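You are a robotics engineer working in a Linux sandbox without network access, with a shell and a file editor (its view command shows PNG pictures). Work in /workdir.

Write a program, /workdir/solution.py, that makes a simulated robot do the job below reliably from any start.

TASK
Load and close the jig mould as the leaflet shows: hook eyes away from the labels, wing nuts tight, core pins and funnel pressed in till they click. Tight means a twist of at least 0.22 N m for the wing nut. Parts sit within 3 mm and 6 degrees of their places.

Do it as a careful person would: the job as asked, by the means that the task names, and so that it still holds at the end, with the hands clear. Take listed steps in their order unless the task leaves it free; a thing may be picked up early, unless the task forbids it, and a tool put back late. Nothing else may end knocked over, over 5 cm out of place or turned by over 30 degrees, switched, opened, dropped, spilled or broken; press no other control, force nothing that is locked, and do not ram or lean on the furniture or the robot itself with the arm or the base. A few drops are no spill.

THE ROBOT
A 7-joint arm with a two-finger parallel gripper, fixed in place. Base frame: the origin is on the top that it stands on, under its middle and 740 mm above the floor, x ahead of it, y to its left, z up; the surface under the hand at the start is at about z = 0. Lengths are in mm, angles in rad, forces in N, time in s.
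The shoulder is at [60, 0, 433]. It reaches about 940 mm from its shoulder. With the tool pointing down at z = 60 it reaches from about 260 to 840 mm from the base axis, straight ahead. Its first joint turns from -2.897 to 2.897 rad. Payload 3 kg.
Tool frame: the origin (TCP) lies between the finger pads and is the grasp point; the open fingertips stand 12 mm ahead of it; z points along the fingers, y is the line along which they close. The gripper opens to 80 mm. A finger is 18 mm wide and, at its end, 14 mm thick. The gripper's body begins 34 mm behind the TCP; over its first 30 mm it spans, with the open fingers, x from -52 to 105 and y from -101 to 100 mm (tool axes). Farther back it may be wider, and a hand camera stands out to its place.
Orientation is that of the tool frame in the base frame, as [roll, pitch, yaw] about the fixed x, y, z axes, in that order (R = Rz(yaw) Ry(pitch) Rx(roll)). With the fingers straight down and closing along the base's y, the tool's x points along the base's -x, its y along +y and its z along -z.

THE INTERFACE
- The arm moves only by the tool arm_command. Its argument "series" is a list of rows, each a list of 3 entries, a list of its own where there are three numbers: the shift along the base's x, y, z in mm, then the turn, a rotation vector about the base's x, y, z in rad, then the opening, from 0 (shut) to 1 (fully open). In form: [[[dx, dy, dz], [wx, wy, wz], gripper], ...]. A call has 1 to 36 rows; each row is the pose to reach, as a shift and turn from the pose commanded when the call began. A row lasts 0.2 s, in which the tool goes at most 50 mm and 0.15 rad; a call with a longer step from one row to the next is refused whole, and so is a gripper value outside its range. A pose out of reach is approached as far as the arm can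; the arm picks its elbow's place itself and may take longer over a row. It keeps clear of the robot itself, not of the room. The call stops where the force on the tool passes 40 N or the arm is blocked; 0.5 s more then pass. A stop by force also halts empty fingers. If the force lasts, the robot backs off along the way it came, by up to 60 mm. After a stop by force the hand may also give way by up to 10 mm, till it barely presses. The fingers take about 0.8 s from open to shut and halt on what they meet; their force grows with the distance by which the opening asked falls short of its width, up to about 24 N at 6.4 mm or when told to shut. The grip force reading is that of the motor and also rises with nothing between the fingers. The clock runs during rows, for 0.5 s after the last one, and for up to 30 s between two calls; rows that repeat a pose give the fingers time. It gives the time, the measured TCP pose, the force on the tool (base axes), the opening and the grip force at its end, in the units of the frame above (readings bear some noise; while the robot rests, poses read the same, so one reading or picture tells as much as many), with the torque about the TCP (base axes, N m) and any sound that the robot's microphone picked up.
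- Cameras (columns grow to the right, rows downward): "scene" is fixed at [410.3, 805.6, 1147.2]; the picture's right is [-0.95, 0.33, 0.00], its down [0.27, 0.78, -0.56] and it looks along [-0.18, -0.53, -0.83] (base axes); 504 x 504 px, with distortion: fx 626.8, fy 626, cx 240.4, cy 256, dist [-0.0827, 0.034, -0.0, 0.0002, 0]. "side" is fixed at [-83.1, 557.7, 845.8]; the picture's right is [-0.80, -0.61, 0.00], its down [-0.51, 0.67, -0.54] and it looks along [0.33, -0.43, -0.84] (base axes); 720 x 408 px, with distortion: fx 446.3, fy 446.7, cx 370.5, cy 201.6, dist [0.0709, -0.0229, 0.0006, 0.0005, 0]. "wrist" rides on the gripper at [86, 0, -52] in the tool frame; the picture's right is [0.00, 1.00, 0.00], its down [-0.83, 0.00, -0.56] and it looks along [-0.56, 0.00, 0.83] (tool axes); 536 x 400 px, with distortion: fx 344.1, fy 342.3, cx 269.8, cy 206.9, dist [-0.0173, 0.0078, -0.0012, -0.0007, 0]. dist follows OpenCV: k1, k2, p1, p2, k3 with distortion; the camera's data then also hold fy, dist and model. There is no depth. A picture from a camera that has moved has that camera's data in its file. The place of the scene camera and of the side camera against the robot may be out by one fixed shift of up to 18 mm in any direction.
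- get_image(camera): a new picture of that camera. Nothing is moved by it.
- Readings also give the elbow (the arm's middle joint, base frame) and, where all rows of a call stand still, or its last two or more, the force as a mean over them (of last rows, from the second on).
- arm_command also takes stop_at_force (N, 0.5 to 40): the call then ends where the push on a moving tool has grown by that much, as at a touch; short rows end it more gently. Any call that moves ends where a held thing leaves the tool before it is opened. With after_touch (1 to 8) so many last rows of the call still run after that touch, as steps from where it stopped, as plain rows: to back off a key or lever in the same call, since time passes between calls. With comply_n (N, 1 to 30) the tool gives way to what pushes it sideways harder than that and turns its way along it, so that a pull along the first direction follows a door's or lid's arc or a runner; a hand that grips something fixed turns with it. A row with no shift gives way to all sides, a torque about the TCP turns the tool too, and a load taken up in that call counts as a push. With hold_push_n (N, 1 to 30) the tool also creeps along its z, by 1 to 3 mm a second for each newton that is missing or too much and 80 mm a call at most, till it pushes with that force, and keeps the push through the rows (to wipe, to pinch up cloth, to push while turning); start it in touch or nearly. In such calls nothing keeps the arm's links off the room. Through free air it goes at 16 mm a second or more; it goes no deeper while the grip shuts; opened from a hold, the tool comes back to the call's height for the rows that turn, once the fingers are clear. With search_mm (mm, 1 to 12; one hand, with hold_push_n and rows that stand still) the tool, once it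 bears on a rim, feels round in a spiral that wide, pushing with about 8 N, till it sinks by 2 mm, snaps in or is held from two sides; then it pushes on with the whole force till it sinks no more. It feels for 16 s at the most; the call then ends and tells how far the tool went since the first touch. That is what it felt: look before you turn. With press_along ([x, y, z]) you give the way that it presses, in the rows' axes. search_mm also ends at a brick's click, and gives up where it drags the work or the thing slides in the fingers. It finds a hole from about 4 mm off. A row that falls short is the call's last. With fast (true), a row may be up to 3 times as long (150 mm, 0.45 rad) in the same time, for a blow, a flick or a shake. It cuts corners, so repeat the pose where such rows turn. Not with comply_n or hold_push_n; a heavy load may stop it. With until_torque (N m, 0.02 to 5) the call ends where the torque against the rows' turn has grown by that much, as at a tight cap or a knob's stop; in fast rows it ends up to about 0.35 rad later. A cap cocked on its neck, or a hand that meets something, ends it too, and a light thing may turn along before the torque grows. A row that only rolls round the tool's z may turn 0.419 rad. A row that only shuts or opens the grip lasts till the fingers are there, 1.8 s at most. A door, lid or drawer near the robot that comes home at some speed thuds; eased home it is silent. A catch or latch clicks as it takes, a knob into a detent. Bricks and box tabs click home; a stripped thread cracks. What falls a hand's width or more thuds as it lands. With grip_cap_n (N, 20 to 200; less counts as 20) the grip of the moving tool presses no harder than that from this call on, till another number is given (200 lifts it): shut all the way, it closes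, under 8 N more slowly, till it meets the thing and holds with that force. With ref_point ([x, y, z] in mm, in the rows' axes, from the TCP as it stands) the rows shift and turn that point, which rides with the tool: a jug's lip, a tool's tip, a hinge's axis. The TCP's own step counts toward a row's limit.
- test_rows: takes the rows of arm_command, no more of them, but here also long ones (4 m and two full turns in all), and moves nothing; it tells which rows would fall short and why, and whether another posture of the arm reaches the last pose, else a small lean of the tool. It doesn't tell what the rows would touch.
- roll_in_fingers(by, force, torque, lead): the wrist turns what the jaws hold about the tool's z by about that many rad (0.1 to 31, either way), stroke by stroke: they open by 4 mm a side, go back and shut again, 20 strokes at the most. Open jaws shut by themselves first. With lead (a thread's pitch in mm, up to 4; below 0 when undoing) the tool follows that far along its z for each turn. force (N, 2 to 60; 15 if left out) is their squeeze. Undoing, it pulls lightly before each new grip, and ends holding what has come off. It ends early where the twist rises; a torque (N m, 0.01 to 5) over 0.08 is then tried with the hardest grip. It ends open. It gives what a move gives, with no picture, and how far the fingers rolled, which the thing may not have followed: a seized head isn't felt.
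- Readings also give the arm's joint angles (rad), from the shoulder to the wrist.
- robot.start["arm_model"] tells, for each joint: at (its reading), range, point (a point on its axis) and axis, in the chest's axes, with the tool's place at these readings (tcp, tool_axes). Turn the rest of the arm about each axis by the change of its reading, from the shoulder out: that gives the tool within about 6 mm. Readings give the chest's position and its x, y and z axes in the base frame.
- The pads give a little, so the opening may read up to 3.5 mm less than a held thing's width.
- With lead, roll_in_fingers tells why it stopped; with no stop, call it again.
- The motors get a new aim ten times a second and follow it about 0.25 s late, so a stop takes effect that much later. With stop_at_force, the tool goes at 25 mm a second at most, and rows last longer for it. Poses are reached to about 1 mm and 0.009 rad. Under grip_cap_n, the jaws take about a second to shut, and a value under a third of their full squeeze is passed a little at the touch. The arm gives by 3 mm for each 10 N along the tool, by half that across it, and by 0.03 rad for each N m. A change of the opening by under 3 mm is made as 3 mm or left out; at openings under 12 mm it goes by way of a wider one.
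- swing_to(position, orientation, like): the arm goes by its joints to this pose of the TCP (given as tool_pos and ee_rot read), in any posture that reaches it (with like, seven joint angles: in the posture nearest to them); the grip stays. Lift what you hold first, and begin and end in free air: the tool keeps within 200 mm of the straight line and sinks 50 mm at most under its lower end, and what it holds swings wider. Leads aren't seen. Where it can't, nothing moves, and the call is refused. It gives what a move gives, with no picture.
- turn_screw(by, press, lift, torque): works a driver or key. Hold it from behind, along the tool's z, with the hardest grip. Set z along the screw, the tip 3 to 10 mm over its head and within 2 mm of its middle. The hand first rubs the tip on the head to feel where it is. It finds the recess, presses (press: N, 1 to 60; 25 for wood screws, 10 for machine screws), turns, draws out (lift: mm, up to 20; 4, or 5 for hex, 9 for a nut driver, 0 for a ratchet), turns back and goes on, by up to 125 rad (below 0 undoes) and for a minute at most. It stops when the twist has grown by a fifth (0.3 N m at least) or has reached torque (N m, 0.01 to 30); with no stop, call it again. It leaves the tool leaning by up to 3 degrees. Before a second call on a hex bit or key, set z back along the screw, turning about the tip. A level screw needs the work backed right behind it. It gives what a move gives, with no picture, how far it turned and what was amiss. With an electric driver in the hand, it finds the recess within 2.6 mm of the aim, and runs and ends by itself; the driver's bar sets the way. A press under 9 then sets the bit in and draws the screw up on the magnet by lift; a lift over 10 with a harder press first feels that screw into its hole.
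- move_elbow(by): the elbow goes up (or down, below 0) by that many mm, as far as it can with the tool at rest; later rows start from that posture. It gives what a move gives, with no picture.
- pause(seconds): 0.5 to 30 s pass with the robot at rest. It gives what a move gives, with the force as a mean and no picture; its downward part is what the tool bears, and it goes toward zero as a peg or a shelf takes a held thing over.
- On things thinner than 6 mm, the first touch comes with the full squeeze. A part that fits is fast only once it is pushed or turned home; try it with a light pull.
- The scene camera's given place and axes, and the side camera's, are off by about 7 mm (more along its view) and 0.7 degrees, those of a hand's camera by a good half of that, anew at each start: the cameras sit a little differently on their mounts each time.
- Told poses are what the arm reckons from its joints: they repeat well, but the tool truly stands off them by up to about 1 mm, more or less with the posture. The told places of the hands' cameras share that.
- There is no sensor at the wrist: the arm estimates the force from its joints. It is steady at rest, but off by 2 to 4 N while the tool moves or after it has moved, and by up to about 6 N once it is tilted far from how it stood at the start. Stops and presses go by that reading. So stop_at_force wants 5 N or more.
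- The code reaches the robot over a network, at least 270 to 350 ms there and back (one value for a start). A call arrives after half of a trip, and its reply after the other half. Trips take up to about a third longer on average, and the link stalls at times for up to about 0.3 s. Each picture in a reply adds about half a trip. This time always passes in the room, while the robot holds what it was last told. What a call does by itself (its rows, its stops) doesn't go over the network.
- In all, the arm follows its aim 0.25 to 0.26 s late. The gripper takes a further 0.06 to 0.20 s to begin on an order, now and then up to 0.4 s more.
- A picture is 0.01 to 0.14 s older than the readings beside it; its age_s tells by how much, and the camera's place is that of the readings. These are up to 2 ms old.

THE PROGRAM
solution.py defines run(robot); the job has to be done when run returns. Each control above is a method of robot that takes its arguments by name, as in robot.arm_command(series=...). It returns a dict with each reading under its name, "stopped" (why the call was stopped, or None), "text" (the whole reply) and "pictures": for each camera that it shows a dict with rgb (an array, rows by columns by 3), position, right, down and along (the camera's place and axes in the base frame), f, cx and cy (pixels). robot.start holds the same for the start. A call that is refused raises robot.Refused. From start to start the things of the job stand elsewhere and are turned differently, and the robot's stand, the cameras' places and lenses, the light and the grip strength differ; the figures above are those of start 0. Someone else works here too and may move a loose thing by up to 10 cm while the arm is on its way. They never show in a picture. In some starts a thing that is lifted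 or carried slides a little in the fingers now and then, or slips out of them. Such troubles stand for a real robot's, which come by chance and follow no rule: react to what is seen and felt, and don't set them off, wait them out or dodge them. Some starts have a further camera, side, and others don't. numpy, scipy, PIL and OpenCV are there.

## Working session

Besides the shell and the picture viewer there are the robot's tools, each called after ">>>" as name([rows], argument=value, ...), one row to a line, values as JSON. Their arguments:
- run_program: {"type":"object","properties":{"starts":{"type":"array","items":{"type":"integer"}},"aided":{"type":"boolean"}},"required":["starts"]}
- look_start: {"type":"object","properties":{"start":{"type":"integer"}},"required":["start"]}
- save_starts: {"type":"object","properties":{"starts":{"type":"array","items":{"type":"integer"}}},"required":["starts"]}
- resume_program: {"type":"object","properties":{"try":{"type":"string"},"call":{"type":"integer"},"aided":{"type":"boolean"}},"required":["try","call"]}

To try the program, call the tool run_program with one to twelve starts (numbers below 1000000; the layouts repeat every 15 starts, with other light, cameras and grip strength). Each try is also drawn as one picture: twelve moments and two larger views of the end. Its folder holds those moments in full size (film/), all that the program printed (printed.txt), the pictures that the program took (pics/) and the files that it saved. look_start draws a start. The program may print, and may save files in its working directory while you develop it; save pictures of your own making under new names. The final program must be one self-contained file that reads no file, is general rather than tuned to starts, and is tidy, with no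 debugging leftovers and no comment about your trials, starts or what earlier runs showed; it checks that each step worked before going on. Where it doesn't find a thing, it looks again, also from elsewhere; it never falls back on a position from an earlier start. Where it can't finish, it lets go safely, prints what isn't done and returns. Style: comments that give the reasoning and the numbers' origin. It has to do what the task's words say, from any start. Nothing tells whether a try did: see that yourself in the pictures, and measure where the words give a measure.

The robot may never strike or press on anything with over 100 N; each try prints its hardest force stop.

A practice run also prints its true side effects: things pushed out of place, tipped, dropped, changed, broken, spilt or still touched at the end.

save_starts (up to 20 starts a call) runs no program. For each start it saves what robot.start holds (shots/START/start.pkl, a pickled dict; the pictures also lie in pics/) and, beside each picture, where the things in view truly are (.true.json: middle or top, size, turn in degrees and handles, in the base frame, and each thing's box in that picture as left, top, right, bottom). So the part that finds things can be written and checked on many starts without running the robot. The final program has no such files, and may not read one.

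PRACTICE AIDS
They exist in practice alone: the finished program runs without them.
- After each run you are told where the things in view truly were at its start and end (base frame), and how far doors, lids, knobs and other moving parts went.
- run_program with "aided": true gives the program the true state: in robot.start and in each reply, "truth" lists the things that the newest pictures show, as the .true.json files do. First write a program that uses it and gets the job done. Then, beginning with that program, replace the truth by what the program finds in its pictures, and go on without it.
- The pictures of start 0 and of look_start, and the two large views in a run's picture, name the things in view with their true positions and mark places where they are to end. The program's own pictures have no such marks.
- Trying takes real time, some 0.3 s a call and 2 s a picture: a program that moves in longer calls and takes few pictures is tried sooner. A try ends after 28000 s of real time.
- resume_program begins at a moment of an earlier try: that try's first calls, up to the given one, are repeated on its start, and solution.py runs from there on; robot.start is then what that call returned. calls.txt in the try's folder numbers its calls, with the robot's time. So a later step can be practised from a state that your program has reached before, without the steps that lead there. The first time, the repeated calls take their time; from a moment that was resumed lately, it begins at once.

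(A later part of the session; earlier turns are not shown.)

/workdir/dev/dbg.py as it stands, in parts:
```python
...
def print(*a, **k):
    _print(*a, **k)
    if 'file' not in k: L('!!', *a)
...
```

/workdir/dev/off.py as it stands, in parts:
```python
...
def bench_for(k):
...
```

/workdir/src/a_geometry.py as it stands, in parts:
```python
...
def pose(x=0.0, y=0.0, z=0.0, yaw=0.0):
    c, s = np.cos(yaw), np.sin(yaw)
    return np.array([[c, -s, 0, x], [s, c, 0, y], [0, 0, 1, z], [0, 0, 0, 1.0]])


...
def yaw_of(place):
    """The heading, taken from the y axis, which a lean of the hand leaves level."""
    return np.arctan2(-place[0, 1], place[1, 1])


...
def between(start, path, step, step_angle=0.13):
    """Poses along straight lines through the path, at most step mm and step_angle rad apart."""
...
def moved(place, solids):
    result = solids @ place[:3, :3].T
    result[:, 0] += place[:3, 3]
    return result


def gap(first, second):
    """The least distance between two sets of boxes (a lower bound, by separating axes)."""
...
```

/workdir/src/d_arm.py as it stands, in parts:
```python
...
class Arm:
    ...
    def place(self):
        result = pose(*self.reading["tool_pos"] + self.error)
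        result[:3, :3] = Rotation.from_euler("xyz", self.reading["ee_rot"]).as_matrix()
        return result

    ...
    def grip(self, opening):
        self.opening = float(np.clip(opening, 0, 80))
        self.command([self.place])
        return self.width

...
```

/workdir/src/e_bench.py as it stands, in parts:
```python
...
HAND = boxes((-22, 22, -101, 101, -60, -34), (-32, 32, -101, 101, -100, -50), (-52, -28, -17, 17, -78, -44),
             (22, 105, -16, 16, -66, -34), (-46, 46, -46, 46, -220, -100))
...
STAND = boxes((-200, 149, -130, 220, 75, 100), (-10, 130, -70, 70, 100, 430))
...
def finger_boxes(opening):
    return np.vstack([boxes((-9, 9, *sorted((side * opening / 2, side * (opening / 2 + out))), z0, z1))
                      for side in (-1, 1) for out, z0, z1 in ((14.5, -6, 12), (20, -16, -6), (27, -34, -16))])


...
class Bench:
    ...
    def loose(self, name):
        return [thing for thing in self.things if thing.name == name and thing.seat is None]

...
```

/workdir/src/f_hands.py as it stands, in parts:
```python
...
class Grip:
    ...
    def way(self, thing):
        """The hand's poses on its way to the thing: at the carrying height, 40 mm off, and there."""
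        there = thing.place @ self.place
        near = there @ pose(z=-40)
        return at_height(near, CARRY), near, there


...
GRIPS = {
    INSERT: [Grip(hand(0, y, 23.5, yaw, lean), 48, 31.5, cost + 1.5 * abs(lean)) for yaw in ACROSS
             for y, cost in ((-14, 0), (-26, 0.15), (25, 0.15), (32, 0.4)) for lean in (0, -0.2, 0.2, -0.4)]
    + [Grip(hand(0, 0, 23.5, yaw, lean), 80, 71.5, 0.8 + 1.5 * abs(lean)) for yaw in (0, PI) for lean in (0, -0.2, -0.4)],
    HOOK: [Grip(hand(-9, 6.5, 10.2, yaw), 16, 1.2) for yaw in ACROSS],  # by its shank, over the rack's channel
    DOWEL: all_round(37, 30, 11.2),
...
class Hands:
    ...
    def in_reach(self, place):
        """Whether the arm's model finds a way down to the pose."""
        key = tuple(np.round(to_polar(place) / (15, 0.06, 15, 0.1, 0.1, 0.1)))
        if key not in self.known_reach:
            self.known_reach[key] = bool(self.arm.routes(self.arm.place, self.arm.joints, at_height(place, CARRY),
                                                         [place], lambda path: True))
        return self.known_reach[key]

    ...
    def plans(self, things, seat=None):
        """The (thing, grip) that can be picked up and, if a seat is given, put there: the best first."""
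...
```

```bash
cd /workdir; cat src/g_job.py dev/dbg.py dev/off.py dev/build.sh
```

```text
# ----------------------------------------------------------------------------------------------
# The job
# ----------------------------------------------------------------------------------------------

# Heights of the parts' origins once they are seated.
INSERT_Z, HOOK_Z, DOWEL_Z, COVER_Z, TOP_Z, NUT_Z, FUNNEL_Z = 18, 33.6, 14, 36.2, 46.2, 54.2, 66
PITCH = 1.25  # of the M8 studs


class Job:
    def __init__(self, robot):
        self.arm = Arm(robot)
        self.bench = Bench(robot, self.arm)
        self.hands = Hands(self.arm, self.bench)
        self.wanted = {"cover": 1, **{tint + " insert": 1 for tint in INSERT_TINTS},
                       "funnel": 1, "core pin": 4, "wing nut": 2, "washer": 2, "hook": 4, "dowel": 2}

    def read_labels(self):
        """The inserts' tints in the order of the pockets: each goes to the label of its hue."""
        bench = self.bench
        grey = np.array(TINTS["grey"][:2])
        hues = np.zeros((len(POCKETS), 2))
        for view in bench.views:
            for k, x in enumerate(POCKETS):
                colour = view.colour(apply(bench.mould.place, dots(x + np.arange(-15, 16, 3), LABEL_Y + np.array([-3.5, 3.5]), 26)))
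                hues[k] += 0 if colour is None else chroma(colour) - bench.wood - grey
        return max(itertools.permutations(INSERT_TINTS),
                   key=lambda order: np.sum(unit(hues) * unit([TINTS[tint][:2] - grey for tint in order])))

    def install(self, name, seat, put_in):
        """Fetch a part and have it put in; start again where it was moved, lost or did not go home."""
        bench, hands = self.bench, self.hands
        for _ in range(6):
            try:
                if not bench.loose(name):
                    raise Lost(f"no {name} is in sight")
                plan = hands.come_over(hands.plans(bench.loose(name), seat))
                if plan is None:
                    raise NoWay(f"no {name} can be reached")
                hands.pick(*plan)
                hands.lift()
                put_in(plan[0], seat)
                self.wanted[name] -= 1
                return plan[0]
            except Lost as trouble:
                print(f"{trouble}; looking round again")
                if bench.held:
                    raise
                self.arm.rise(CARRY)
                self.arm.grip(80)
                bench.survey(self.wanted)
        raise Trouble(f"the {name} could not be put in")

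    def sink(self, seat, entry, force=6):
        """Lower the load till it bears. If that is on the rim, `entry` over its seat, feel for the way in."""
        arm, hands = self.arm, self.hands
        arm.lower(arm.height - hands.above(seat) - 3, force=force)
        clicked = False
        if hands.above(seat) > entry - 1.5:
            clicked = arm.press(14, 5, search_mm=3)
        return clicked

    def push_home(self, thing, spot, opening, force):
        """Press on a spot of a seated part with the fingertips. Gives how far it still stands proud."""
        arm = self.arm
        top = apply(thing.place, spot)
        arm.grip(opening)
        over = hand(*top[:2], top[2] + 12 + 16, yaw_of(arm.place))
        arm.rise(over[2, 3])
        arm.go(at_height(over, arm.height), over, step=15)
        arm.lower(top[2] + 12 - 3)
        clicked = arm.press(force, 8)
        proud = arm.height - 12 - top[2]
        arm.rise(arm.height + 25, step=12)
        return proud, clicked

    def inspect(self, thing):
        """Look at a part in the mould. Gives its pose in its seat's frame, or None if it is not there."""
        arm, bench = self.arm, self.bench
        arm.rise(thing.place[2, 3] + thing.shape.top + 45)
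        arm.grip(70)
        view = bench.look(without=thing)
        bench.measure_mould(view)
        turns = np.arange(-0.2, 0.21, 0.05) if KINDS[thing.name].period else [0]
        places = np.array([thing.place @ pose(x, y, 0, yaw) for x in range(-5, 6) for y in range(-5, 6) for yaw in turns])
        place = places[np.argmax(view.agreement(view.visible_edges(thing.shape, thing.place), places, 1.5))]
        place, support = view.fit(thing.shape, place, [2, 2, 0.5, 0.01, 0.01, 0.05 * (len(turns) > 1)])
        return inverse(thing.place) @ place if support > 0.4 else None

    def confirm(self, thing):
        """The task allows 3 mm and 6 degrees; some of that is kept for the camera's error."""
        off = self.inspect(thing)
        if off is None or np.linalg.norm(off[:3, 3]) > 2.5 or abs(yaw_of(off)) > 0.09:
            raise Trouble(f"the {thing.name} does not lie in its place")
        return off

    def put_insert(self, thing, seat):
        self.hands.bring(seat, 13)
        self.sink(seat, 8)
        if self.hands.above(seat) > 6.5:
            raise Trouble("the insert does not go into its pocket")
        self.arm.press(12, 4)
        self.hands.let_go(seat, 4.5)  # no wider: the next insert is only 16 mm away
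        proud, _ = self.push_home(thing, (0, -8, 18), 12, 28)
        if proud > 1.5:
            raise Trouble("the insert does not go down")
        off = self.confirm(thing)
        thing.seat = seat @ pose(*off[:2, 3])

    def put_hook(self, thing, seat):
        # The fingertips land on the insert's rim, and the hook drops the last 4 mm into its recess.
        self.hands.bring(seat, 9)
        self.arm.lower(self.arm.height - 9)
        self.hands.let_go(seat, 11)
        self.confirm(thing)

    def put_dowel(self, thing, seat):
        seat = self.hands.bring(seat, 16)
        self.sink(seat, 12)
        self.arm.press(20, 8)
        if self.hands.above(seat) > 9:
            raise Trouble("the dowel does not go into its hole")
        self.hands.let_go(seat, 9)
        proud, _ = self.push_home(thing, (0, 0, 40), 0, 30)
        if abs(proud) > 1.5:
            raise Trouble("the dowel does not go down")

    def put_cover(self, thing, seat):
        self.hands.bring(seat, 31)
        self.arm.lower(self.arm.height - 34, force=7)
        self.arm.press(8, 8, comply_n=2)
        if self.hands.above(seat) > 15:
            raise Trouble("the cover does not go over the dowels")
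        self.hands.let_go(seat, 16)
        proud, _ = self.push_home(thing, (0, BOSS_Y, 31), 8, 20)
        if proud > 1.5:
            raise Trouble("the cover does not go down")
        self.confirm(thing)

    def put_washer(self, thing, seat):
        seat = self.hands.bring(seat, 21)
        self.sink(seat, 17)
        if self.hands.above(seat) > 14:
            raise Trouble("the washer does not go onto its stud")
        self.hands.let_go(seat, 12)
        self.confirm(thing)

    def put_nut(self, thing, seat):
        arm = self.arm
        seat = self.hands.bring(seat, 13)
        self.sink(seat, 11)
        arm.press(10, 4)
        low, _ = self.wrist_range()
        self.twist(max(low, -1.0), 0.1)
        if not arm.lower(arm.height + 7, force=7):  # a nut on its thread cannot be lifted
            raise Trouble("the wing nut does not take the thread")
        thing.place = arm.place @ self.bench.in_hand
        thing.seat, self.bench.held = inverse(self.bench.mould.place) @ thing.place, None
        arm.grip(50)

    def put_snap(self, thing, seat, entry, top, opening):
        seat = self.hands.bring(seat, entry + 4)
        self.arm.lower(self.arm.height - entry - 7)
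        clicked = self.arm.press(20, 5, search_mm=4)
        if not clicked and self.hands.above(seat) > entry - 1.5:
            raise Trouble(f"the {thing.name} does not go into its hole")
        self.hands.let_go(seat, 12)
        proud, clicked_now = self.push_home(thing, (0, 0, top), opening, 20 if clicked else 30)
        if not (clicked or clicked_now) or proud > 2.5:
            raise Trouble(f"the {thing.name} did not click home")

    def put_pin(self, thing, seat):
        self.put_snap(thing, seat, 11, 14, 0)

    def put_funnel(self, thing, seat):
        self.put_snap(thing, seat, 12, 20, 12)

    # --- screwing the wing nuts down

    def wrist_range(self):
        """How far the hand can turn on the spot, clockwise (below 0) and the other way."""
        arm, ends = self.arm, []
        obstacles = self.bench.obstacles()[len(STAND):]  # the robot itself is its controller's care
        for way in (-1, 1):
            angle = 0.0
            while abs(angle) < PI and gap(moved(spun(arm.place, angle + 0.1 * way), HAND), obstacles) > 8 \
                    and arm.chain.follow(arm.joints, [spun(arm.place, (angle + 0.1 * way) * k / 4) for k in (1, 2, 3, 4)])[1][0] < 0.8:
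                angle += 0.1 * way
            while abs(angle) > 0.05 and not arm.reaches([spun(arm.place, angle / 2), spun(arm.place, angle + 0.03 * way)]):
                angle -= 0.1 * way
            ends.append(angle)
        return ends

    def twist(self, angle, step, **options):
        count = int(np.ceil(abs(angle) / step)) or 1
        return self.arm.command([spun(self.arm.place, angle * k / count) for k in range(1, count + 1)], **options)

    def measure_nut(self, nut):
        """With the open hand round it: the nut's height over its washer; its pose is updated."""
        bench = self.bench
        view = bench.look(without=nut)
        bench.measure_mould(view)
        down = bench.mould.place @ pose(ENDS[int(nut.seat[0, 3] > 0)], STUD_Y, NUT_Z)
        places = np.array([down @ pose(0, 0, z, yaw) for z in np.arange(-1, 10, 0.7) for yaw in np.arange(0, PI, 0.08)])
        guesses = places[np.argsort(-view.agreement(NUT.edges, places, 1.5))[:30:6]]
        place, support = max((view.fit(NUT, guess, [0.15, 0.15, 2, 0, 0, 0.1]) for guess in guesses), key=lambda fit: fit[1])
        if support < 0.3:
            raise Trouble("the wing nut is not seen on its stud")
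        nut.seat = inverse(bench.mould.place) @ pose(*down[:2, 3], place[2, 3], yaw_of(place))
        nut.place = bench.mould.place @ nut.seat
        return nut.seat[2, 3] - NUT_Z

    def go_to_nut(self, nut):
        """Stand round the nut with open fingers, at a height that holds its hub all the way down."""
        arm, bench = self.arm, self.bench
        if np.hypot(*(arm.place - nut.place)[:2, 3]) > 5:
            arm.rise(CARRY)
            arm.grip(50)
            for _, _, there in self.hands.seat_options(NUT, pose(*nut.seat[:2, 3], NUT_Z), hand(0, 0, 16, 0)):
                try:
                    bench.travel(at_height(there, CARRY), [there])
                    break
                except NoWay:
                    continue
            else:
                raise NoWay("no way to the wing nut")
            bench.measure_mould(bench.look())
        over = hand(*nut.place[:2, 3], arm.height, yaw_of(arm.place))
        arm.trim(over)
        if arm.lower(bench.mould.place[2, 3] + NUT_Z + 16, step=4, force=7):
            raise Trouble("the fingers touched something by the wing nut")

    def screw(self, nut, leave=None):
        """Screw the nut down till it is `leave` mm over its washer or, without that, till it is tight."""
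        arm = self.arm
        self.go_to_nut(nut)
        middle = yaw_of(arm.place)
        low, high = self.wrist_range()
        if high - low < 1:
            raise Trouble("no room to turn the wing nut")
        for _ in range(60):
            gap_left = self.measure_nut(nut)
            due = np.inf if leave is None else (gap_left - leave) * 2 * PI / PITCH
            if due < 0.6:
                return
            for stroke in range(4):
                # Square to the wings the pads hold the hub or the tips; 0.3 rad off they square it themselves.
                now = wrapped(yaw_of(arm.place) - middle - (low + high) / 2) + (low + high) / 2
                wings = yaw_of(nut.place) - middle
                start = min(high, high + 0.3 - (high + 0.3 - wings) % (PI / 2))
                arm.trim(hand(*nut.place[:2, 3], arm.height, yaw_of(arm.place)))
                self.twist(start - now, 0.4)
                width = arm.grip(0)
                angle = min(start - low, due, 4)
                stopped = self.twist(-angle, 0.15, until_torque=0.45)
                if stopped and self.twist(-0.5, 0.04, until_torque=0.3):
                    arm.grip(50)
                    if self.measure_nut(nut) > 1.2:
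                        raise Trouble("the wing nut sticks above its washer")
                    return
                nut.place = pose(*nut.place[:3, 3], yaw_of(arm.place) + PI / 2 * (width > 26))
                arm.grip(50)
                due -= angle
                if due < 0.6:
                    break
        raise Trouble("the wing nut does not get tight")

    def steps(self):
        """Does the job, and names each step before it begins."""
        bench = self.bench
        yield "finding the parts"
        bench.survey(self.wanted)
        inserts = []
        for x, tint in zip(POCKETS, self.read_labels()):
            yield f"the {tint} insert"
            inserts.append(self.install(tint + " insert", pose(x, 0, INSERT_Z), self.put_insert))
        for insert in inserts:
            yield f"the hook in the {insert.name}"
            self.install("hook", insert.seat @ pose(-0.3, -3, HOOK_Z - INSERT_Z), self.put_hook)
        for x in ENDS:
            yield "a dowel"
            self.install("dowel", pose(x, DOWEL_Y, DOWEL_Z), self.put_dowel)
        yield "the cover"
        self.install("cover", pose(z=COVER_Z), self.put_cover)
        for x in ENDS:
            yield "a washer"
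            self.install("washer", pose(x, STUD_Y, TOP_Z), self.put_washer)
        # The studs stand outside the inserts that carry the cover, so one tight nut alone would tip it.
        yield "the first wing nut"
        first = self.install("wing nut", pose(ENDS[0], STUD_Y, NUT_Z), self.put_nut)
        self.screw(first, leave=0.6)
        yield "the second wing nut"
        second = self.install("wing nut", pose(ENDS[1], STUD_Y, NUT_Z), self.put_nut)
        yield "tightening the wing nuts"
        for nut in (second, first, second):
            self.screw(nut)
        for x in POCKETS:
            yield "a core pin"
            self.install("core pin", pose(x + PIN_X, PIN_Y, TOP_Z), self.put_pin)
        yield "the funnel"
        self.install("funnel", pose(0, BOSS_Y, FUNNEL_Z), self.put_funnel)
        self.arm.rise(CARRY + 10)


def run(robot):
    job, step = Job(robot), "the start"
    try:
        for step in job.steps():
            pass
        print("The mould is loaded and closed.")
    except (Trouble, robot.Refused) as trouble:
        print(f"Not done: {step} and what follows it ({trouble}).")


# ---- development only
import pickle as _pk, time as _tm, functools as _ft, traceback as _tb
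np.set_printoptions(precision=2, suppress=True, linewidth=200)
_LOG = open('log.txt', 'w'); _S = dict(n=0, calls=0, truth=[], job=None, t0=_tm.process_time())
def L(*a): print(f"[{_S['calls']}]", *a, file=_LOG, flush=True)
def P6(T): return np.r_[T[:3, 3], np.degrees(Rotation.from_matrix(T[:3, :3]).as_euler('xyz'))].round(1)
_TN = {'mould base': 'mould base', 'cover': 'mould cover', 'hook': 'heavy jig hook', 'dowel': 'dowel pin', 'washer': 'thick washer', 'wing nut': 'wing nut'}
_H = {'mould base': 31.5, 'cover': 15.8, 'hook': 1.1, 'dowel': 20, 'washer': 4, 'wing nut': 10.5}
def vs(thing):
    c = apply(thing.place, [0, 0, _H.get(thing.name, 9)])
    T = [t for t in _S['truth'] if t['name'] == _TN.get(thing.name, 'cavity insert' if 'insert' in thing.name else '')]
    if not T: return ''
    t = min(T, key=lambda t: np.linalg.norm(c - t['centre']))
    return f"err {(c - t['centre']).round(1)} {np.degrees(wrapped(yaw_of(thing.place) - np.radians(t['yaw']))) if thing.name in KINDS and KINDS[thing.name].period else 0:.1f}"
class _Robot:
    def __init__(s, r): s.r = r; s.start = r.start; s.Refused = r.Refused
    def __getattr__(s, name):
        f = getattr(s.r, name)
        def call(**k):
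            _S['calls'] += 1; r = f(**k)
            if r.get('truth'): _S['truth'] = r['truth']
            if name == 'arm_command':
                o = {a: b for a, b in k.items() if a not in ('series', 'press_along')}
                x = [w for w in ('heard', 'left the tool', 'out of reach') if w in r['text']]
                if o or x or r['stopped']:
                    L('   cmd', o, 'z', round(r['tool_pos'][2] + _S['job'].arm.error[2], 1), 'F', r['force'], 'T', r['torque'][2], 'w', r['width'], (r['stopped'] or '')[:60], *[r['text'][r['text'].index(w):][:30].split('\n')[0] for w in x])
            if name == 'swing_to': L('   swing')
            return r
        return call
def _wrap(cls, name, after=None, before=None):
    f = getattr(cls, name)
    @_ft.wraps(f)
    def g(self, *a, **k):
        if before: before(self, *a, **k)
        r = f(self, *a, **k)
        if after: after(self, r, *a, **k)
        return r
    setattr(cls, name, g)
def _look(b, v, without=None):
    _S['n'] += 1
    c = dict(v.picture, tool=v.tool, width=v.opening, mount=b.mount, wood=b.wood, truth=_S['truth'], call=_S['calls'], in_hand=b.in_hand,
             things=[(t.name, t.place, t.seat, t is b.held, t is without) for t in b.things])
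    _pk.dump(c, open(f"v{_S['n']:03d}.pkl", 'wb'))
_wrap(Bench, 'look', _look)
def _survey(b, r, wanted):
    L('survey', len(b.views), 'views; mount', P6(inverse(TOLD_MOUNT) @ b.mount), 'strangers', len(b.strangers), 'cpu', round(_tm.process_time() - _S['t0']))
    L('   ', '; '.join(f"{t.name} {t.place[0,3]:.0f},{t.place[1,3]:.0f},{np.degrees(yaw_of(t.place)):.0f}" for t in b.things if t.seat is None))
_wrap(Bench, 'survey', _survey)
_wrap(Bench, 'measure', lambda b, r, t, *a: L(f" v{_S['n']} measure", t.name, r, vs(t)))
_wrap(Bench, 'measure_mould', lambda b, r, v: L(f" v{_S['n']} mould", round(r, 2), b.mould.place[:3, 3], round(np.degrees(yaw_of(b.mould.place)), 2)))
_wrap(Bench, 'measure_held', lambda b, r, v: L(f" v{_S['n']} held", round(r, 2), P6(b.in_hand @ _S['job'].hands.grip.place), vs(b.held)))
_wrap(Hands, 'pick', lambda h, r, t, g: L(' picked', t.name, P6(g.place), 'w', h.arm.width, 'q', h.arm.joints))
_wrap(Hands, 'let_go', None, lambda h, s, m: L(' let go at', round(h.above(s), 1)))
_wrap(Job, 'push_home', lambda j, r, *a: L(' pushed', round(r[0], 1), r[1]))
_wrap(Job, 'inspect', lambda j, r, t: L(f" v{_S['n']} inspect", None if r is None else P6(r), vs(t)))
_wrap(Job, 'measure_nut', lambda j, r, t: L(f" v{_S['n']} nut gap", round(r, 2), vs(t)))
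_wrap(Job, 'wrist_range', lambda j, r: L(' range', np.array(r)))
_steps = Job.steps
def _logged(job):
    for s in _steps(job):
        L('==', s, 't', job.arm.reading['time_s'], 'cpu', round(_tm.process_time() - _S['t0']))
        if s == STOP: return
        yield s
Job.steps = _logged
_wrap(Job, '__init__', lambda j, r, *a: _S.update(job=j))
_run, _print = run, print
def print(*a, **k):
    _print(*a, **k)
    if 'file' not in k: L('!!', *a)
def run(robot):
    try: _run(_Robot(robot))
    except Exception: print(_tb.format_exc()[-900:])
STOP = None
from vz import *
import json
class FakeRobot:
    def __init__(s,st): s.start=st
def bench_for(k):
    st=pickle.load(open(f'/workdir/shots/{k}/start.pkl','rb')); T={}
    for f in glob.glob(f'/workdir/shots/{k}/pics/*.true.json'):
        j=json.load(open(f)); j=j if isinstance(j,list) else j.get('things',j)
        for t in j: T[(t['name'],tuple(t['centre'][:2]))]=t
    job=Job(FakeRobot(st)); b=job.bench
    for t in T.values():
        nm={'mould base':'mould base','mould cover':'cover','heavy jig hook':'hook','dowel pin':'dowel','thick washer':'washer','wing nut':'wing nut','cavity insert':'red insert'}[t['name']]
        th=Thing(nm,KINDS[nm].shape,tpose(t,KINDS[nm].height)); b.things.append(th)
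        if nm=='mould base': b.mould=th
    H=b.loose('hook')
    if len(H)==4: b.things.append(Thing('rack',RACK,pose(*np.mean([h.place[:2,3] for h in H],0),0,yaw_of(H[0].place))))
    b.things.append(Thing('leaflet',LEAFLET,b.mould.place@pose(-30,225)))
    a=job.arm; az=to_polar(b.mould.place)[1]; goal=from_polar([350,az,CARRY,az,0,0])
    q=a.routes(a.place,a.joints,goal,[],lambda p:True)[0][-1]
    a.reading=dict(st,tool_pos=list(goal[:3,3]),ee_rot=Rotation.from_matrix(goal[:3,:3]).as_euler('xyz')); a.reading['joint angles']=q
    return job
if __name__=='__main__':
  for k in range(15):
    job=bench_for(k); b=job.bench; h=job.hands; out=[]; t0=time.time()
    for nm,seat in (('red insert',pose(-72,0,18)),('hook',pose(72,-3,33.6)),('dowel',pose(113,24,14)),('cover',pose(z=36)),('washer',pose(113,-20,46)),('wing nut',pose(113,-20,54))):
        for t in b.loose(nm):
            p=next((p for p in h.plans([t],seat) if h.in_reach(t.place@p[1].place)),None)
            if p is None or p[1].cost>.25 : out.append(f"{nm[-6:]}({t.place[0,3]:.0f},{t.place[1,3]:.0f}):"+('NONE' if p is None else f"y{p[1].place[1,3]:.0f} yaw{np.degrees(yaw_of(p[1].place)):.0f} lean{to_polar(p[1].place)[5]:.1f}"))
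    print(k,len(b.things),f'{time.time()-t0:.0f}s',*out)
#!/bin/bash
cd /workdir; cat src/*.py "$@" > solution.py
```

View /workdir/start0/pics/000_scene.png

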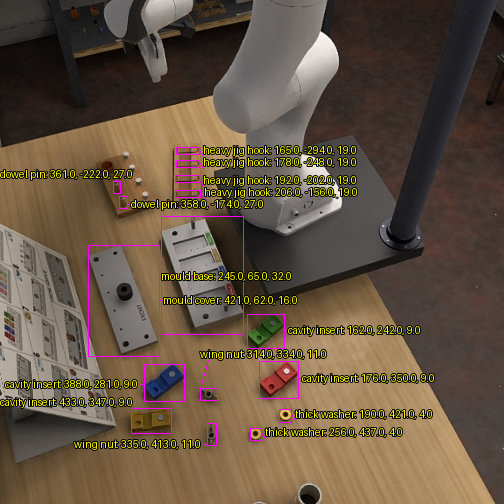

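```bash
cd /workdir/dev; cat vz.py; cat > off2.py <<'E'
from off import *
import off
def why(job,t,grip):
    b=job.bench
    names=['body1','body2','back','cam','wrist']+['f']*6
    solids=np.vstack([HAND,finger_boxes(grip.opening)])
    poses=between(grip.way(t)[0],grip.way(t)[1:],20)
    obs=[('plate',STAND[:1]),('col',STAND[1:])]+[(o.name,moved(o.place,o.shape.boxes)) for o in b.things if o is not t]
    out=[]
    for n,s in zip(names,solids):
        S=np.vstack([moved(p,s[None]) for p in poses])
        for on,o in obs:
            g=gap(S,o)
            if g<2.5: out.append((round(g,1),n,on))
    return sorted(set(out))[:2]
if __name__=='__main__':
  for k in range(15):
    job=bench_for(k); b=job.bench; h=job.hands
    for nm,seat in (('red insert',pose(-72,0,18)),('hook',pose(72,-3,33.6)),('dowel',pose(113,24,14)),('washer',pose(113,-20,46)),('wing nut',pose(113,-20,54))):
        for t in b.loose(nm):
            p=next((p for p in h.plans([t],seat) if h.in_reach(t.place@p[1].place)),None)
            if p is None or p[1].cost>.45:
                print(k,nm,t.place[:2,3].round(),round(np.degrees(yaw_of(t.place))),'NONE' if p is None else 'costly')
                if nm=='hook' or nm=='wing nut':
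                    for g in GRIPS[t.shape]: print('     ',why(job,t,g),h.in_reach(t.place@g.place))
E
sed -i "s/'cavity insert':'red insert'}\[t\['name'\]\]/'cavity insert':'red insert'}.get(t['name'])\n        if nm is None: continue/" off.py; cd ..; dev/build.sh; cd dev; python off2.py
```

```text
import os,sys,pickle,glob,time; sys.path.insert(0,'/workdir')
import solution as S
from solution import *
np.set_printoptions(precision=2,suppress=True,linewidth=180)
NOM=np.eye(4); NOM[:3,:3]=np.array([[0,1,0],[-.827,0,-.5622],[-.5622,0,.827]]).T; NOM[:3,3]=[86.2,0,-51.9]
def told(c):
    T=np.eye(4); u,_,v=np.linalg.svd(np.array([c['right'],c['down'],c['along']]).T); T[:3,:3]=u@v; T[:3,3]=c['position']; return T
def read(c):
    T=pose(*c['tool_pos']); T[:3,:3]=Rotation.from_euler('xyz',c['ee_rot']).as_matrix(); return T
_W={}
def woodof(d,v):
    if d not in _W:
        F=sorted(glob.glob(d+'/t?.pkl')) or sorted(glob.glob('/workdir/runs/005_start0/[wni]*.pkl'))
        _W[d]=np.median(np.concatenate([chroma(np.log(pickle.load(open(f,'rb'))['rgb'][::4,::4]+14.)).reshape(-1,2) for f in F]),0)
    return _W[d]
def load(f,mount=None,src='cam'):
    c=pickle.load(open(f,'rb'))
    if 'pictures' in c: c=c['pictures']['wrist']
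    v=View(c,told(c)@inverse(NOM) if src=='cam' else read(c),c.get('width',80),NOM if mount is None else mount,None); v.name=f; v.wood=woodof(os.path.dirname(f),v); return v
def truths(d):
    T={}
    for f in glob.glob(d+'/*.pkl'):
        for t in pickle.load(open(f,'rb')).get('truth') or []: T[(t['name'],tuple(t['centre'][:2]))]=t
    return list(T.values())
def tpose(t,z=None): return pose(*t['centre'][:2],t['foot_top_z'][0] if z is None else z,np.radians(t['yaw']))
def P6(T): return np.r_[T[:3,3],np.degrees(Rotation.from_matrix(T[:3,:3]).as_euler('xyz'))]
def draw(v,items,k=3,crop=True,pad=14,text=None):
    im=cv2.resize(v.picture['rgb'][:,:,::-1],None,fx=k,fy=k,interpolation=cv2.INTER_CUBIC); im=(255*(im/255.)**0.7).astype(np.uint8); U=[]
    for shape,place in items:
        e=v.visible_edges(shape,place,place); uv=v.pixels(apply(place,e[:,:3])); U.append(uv)
        for a,b in uv: cv2.circle(im,(int((a+.5)*k),int((b+.5)*k)),1,(0,255,0),-1)
    U=np.vstack(U) if U else []
    if crop and len(U):
        lo=np.clip(U.min(0)-pad,0,[535,399])*k; hi=np.clip(U.max(0)+pad,0,[535,399])*k; im=im[int(lo[1]):int(hi[1])+1,int(lo[0]):int(hi[0])+1].copy()
    if text: cv2.putText(im,text,(2,12),0,.42,(0,255,255))
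    return im
def tile(ims,out='/workdir/view/m1.png',W=1900):
    rows=[];cur=[];w=0
    for im in ims:
        im=im[:,:W]
        if w+im.shape[1]>W: rows.append(cur);cur=[];w=0
        cur.append(im);w+=im.shape[1]
    rows.append(cur); o=[]
    for r in rows:
        h=max(i.shape[0] for i in r); x=np.hstack([np.pad(i,((0,h-i.shape[0]),(0,0),(0,0))) for i in r]); o.append(np.pad(x,((0,2),(0,W-x.shape[1]),(0,0))))
    cv2.imwrite(out,np.vstack(o))
DIRS=sorted(glob.glob('/workdir/runs/029*')+glob.glob('/workdir/runs/031*'))
0 red insert [162. 242.] -67 NONE
0 hook [ 206. -156.] -107 NONE
      [(np.float64(-0.5), 'body1', 'mould base')] True
      [(np.float64(-19.5), 'cam', 'plate'), (np.float64(-0.5), 'body1', 'mould base')] True
1 red insert [105. 227.] -86 NONE
1 hook [ 102. -178.] -60 NONE
      [(np.float64(-21.5), 'body2', 'plate'), (np.float64(-17.5), 'body1', 'plate')] True
      [(np.float64(-21.5), 'body2', 'plate'), (np.float64(-17.5), 'body1', 'plate')] True
1 hook [ 126. -220.] -60 NONE
      [(np.float64(-21.5), 'body2', 'plate'), (np.float64(-17.5), 'body1', 'plate')] True
      [(np.float64(-21.5), 'body2', 'plate'), (np.float64(-17.5), 'body1', 'plate')] True
1 wing nut [431. 371.] -137 costly
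      [(np.float64(-9.4), 'body1', 'leaflet'), (np.float64(-3.5), 'body2', 'leaflet')] True
      [(np.float64(-9.4), 'body1', 'leaflet'), (np.float64(-3.5), 'body2', 'leaflet')] True
      [(np.float64(-13.1), 'cam', 'leaflet')] True
      [] True
3 hook [  76. -175.] -117 NONE
      [(np.float64(-21.5), 'body2', 'plate'), (np.float64(-17.5), 'body1', 'plate')] True
      [(np.float64(-21.5), 'body2', 'plate'), (np.float64(-19.5), 'cam', 'plate')] True
3 hook [  54. -218.] -117 NONE
      [(np.float64(-21.5), 'body2', 'plate'), (np.float64(-17.0), 'body1', 'plate')] True
      [(np.float64(-21.5), 'body2', 'plate'), (np.float64(-17.0), 'body1', 'plate')] True
4 red insert [100. 276.] -113 NONE
4 red insert [315. 228.] -92 NONE
4 wing nut [470. 388.] -144 costly
      [(np.float64(-14.1), 'body2', 'leaflet'), (np.float64(-12.9), 'body1', 'leaflet')] True
      [(np.float64(-14.1), 'body2', 'leaflet'), (np.float64(-12.9), 'body1', 'leaflet')] True
      [(np.float64(-13.4), 'cam', 'leaflet')] True
      [] True
5 red insert [ 89. 290.] -120 NONE
5 hook [ 154. -166.] -110 NONE
      [(np.float64(-8.5), 'body2', 'plate'), (np.float64(-4.0), 'back', 'plate')] True
      [(np.float64(-19.5), 'cam', 'plate'), (np.float64(-8.5), 'body2', 'plate')] True
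5 hook [ 137. -211.] -110 NONE
      [(np.float64(-9.1), 'body2', 'plate'), (np.float64(0.9), 'body1', 'plate')] True
      [(np.float64(-9.1), 'body2', 'plate'), (np.float64(0.9), 'body1', 'plate')] True
6 red insert [ 269. -163.] -95 costly
7 red insert [  92. -219.] -69 costly
7 wing nut [233.  77.] -47 NONE
      [(np.float64(-11.7), 'body2', 'plate'), (np.float64(-4.9), 'body1', 'plate')] True
      [(np.float64(-11.7), 'body2', 'plate'), (np.float64(-4.9), 'body1', 'plate')] True
      [(np.float64(-8.3), 'body2', 'plate'), (np.float64(-1.0), 'body1', 'plate')] True
      [(np.float64(-8.3), 'body2', 'plate'), (np.float64(-3.7), 'cam', 'plate')] True
8 hook [ 189. -125.] -82 NONE
      [(np.float64(-8.7), 'back', 'plate'), (np.float64(-0.6), 'body2', 'plate')] True
      [(np.float64(-19.5), 'cam', 'plate'), (np.float64(-0.6), 'body2', 'plate')] True
8 wing nut [492. 347.] -121 NONE
      [(np.float64(-37.5), 'body2', 'leaflet'), (np.float64(-30.9), 'body1', 'leaflet')] True
      [(np.float64(-37.5), 'body2', 'leaflet'), (np.float64(-30.9), 'body1', 'leaflet')] True
      [(np.float64(-27.8), 'cam', 'leaflet'), (np.float64(-0.3), 'body2', 'leaflet')] True
      [(np.float64(-1.4), 'back', 'leaflet'), (np.float64(-0.3), 'body2', 'leaflet')] True
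9 red insert [135. 249.] -80 costly
9 red insert [187. 127.] -89 NONE
9 hook [  83. -195.] -82 NONE
      [(np.float64(-21.5), 'body2', 'plate'), (np.float64(-17.5), 'body1', 'plate')] True
      [(np.float64(-21.5), 'body2', 'plate'), (np.float64(-17.5), 'body1', 'plate')] True
9 hook [  90. -242.] -82 NONE
      [(np.float64(-2.3), 'body2', 'plate'), (np.float64(-0.9), 'body1', 'plate')] True
      [(np.float64(-2.3), 'body2', 'plate'), (np.float64(-0.9), 'body1', 'plate')] True
10 red insert [245. 246.] -126 NONE
10 hook [ 226. -147.] -102 NONE
      [(np.float64(1.4), 'body1', 'mould base')] True
      [(np.float64(-19.5), 'cam', 'plate'), (np.float64(1.4), 'body1', 'mould base')] True
11 hook [ 117. -166.] -76 NONE
      [(np.float64(-21.5), 'body2', 'plate'), (np.float64(-20.0), 'body2', 'col')] True
      [(np.float64(-21.5), 'body2', 'plate'), (np.float64(-20.0), 'body2', 'col')] True
11 hook [ 129. -212.] -76 NONE
      [(np.float64(-21.5), 'body2', 'plate'), (np.float64(-17.5), 'body1', 'plate')] True
      [(np.float64(-21.5), 'body2', 'plate'), (np.float64(-17.5), 'body1', 'plate')] True
12 red insert [462. 222.] -119 NONE
```

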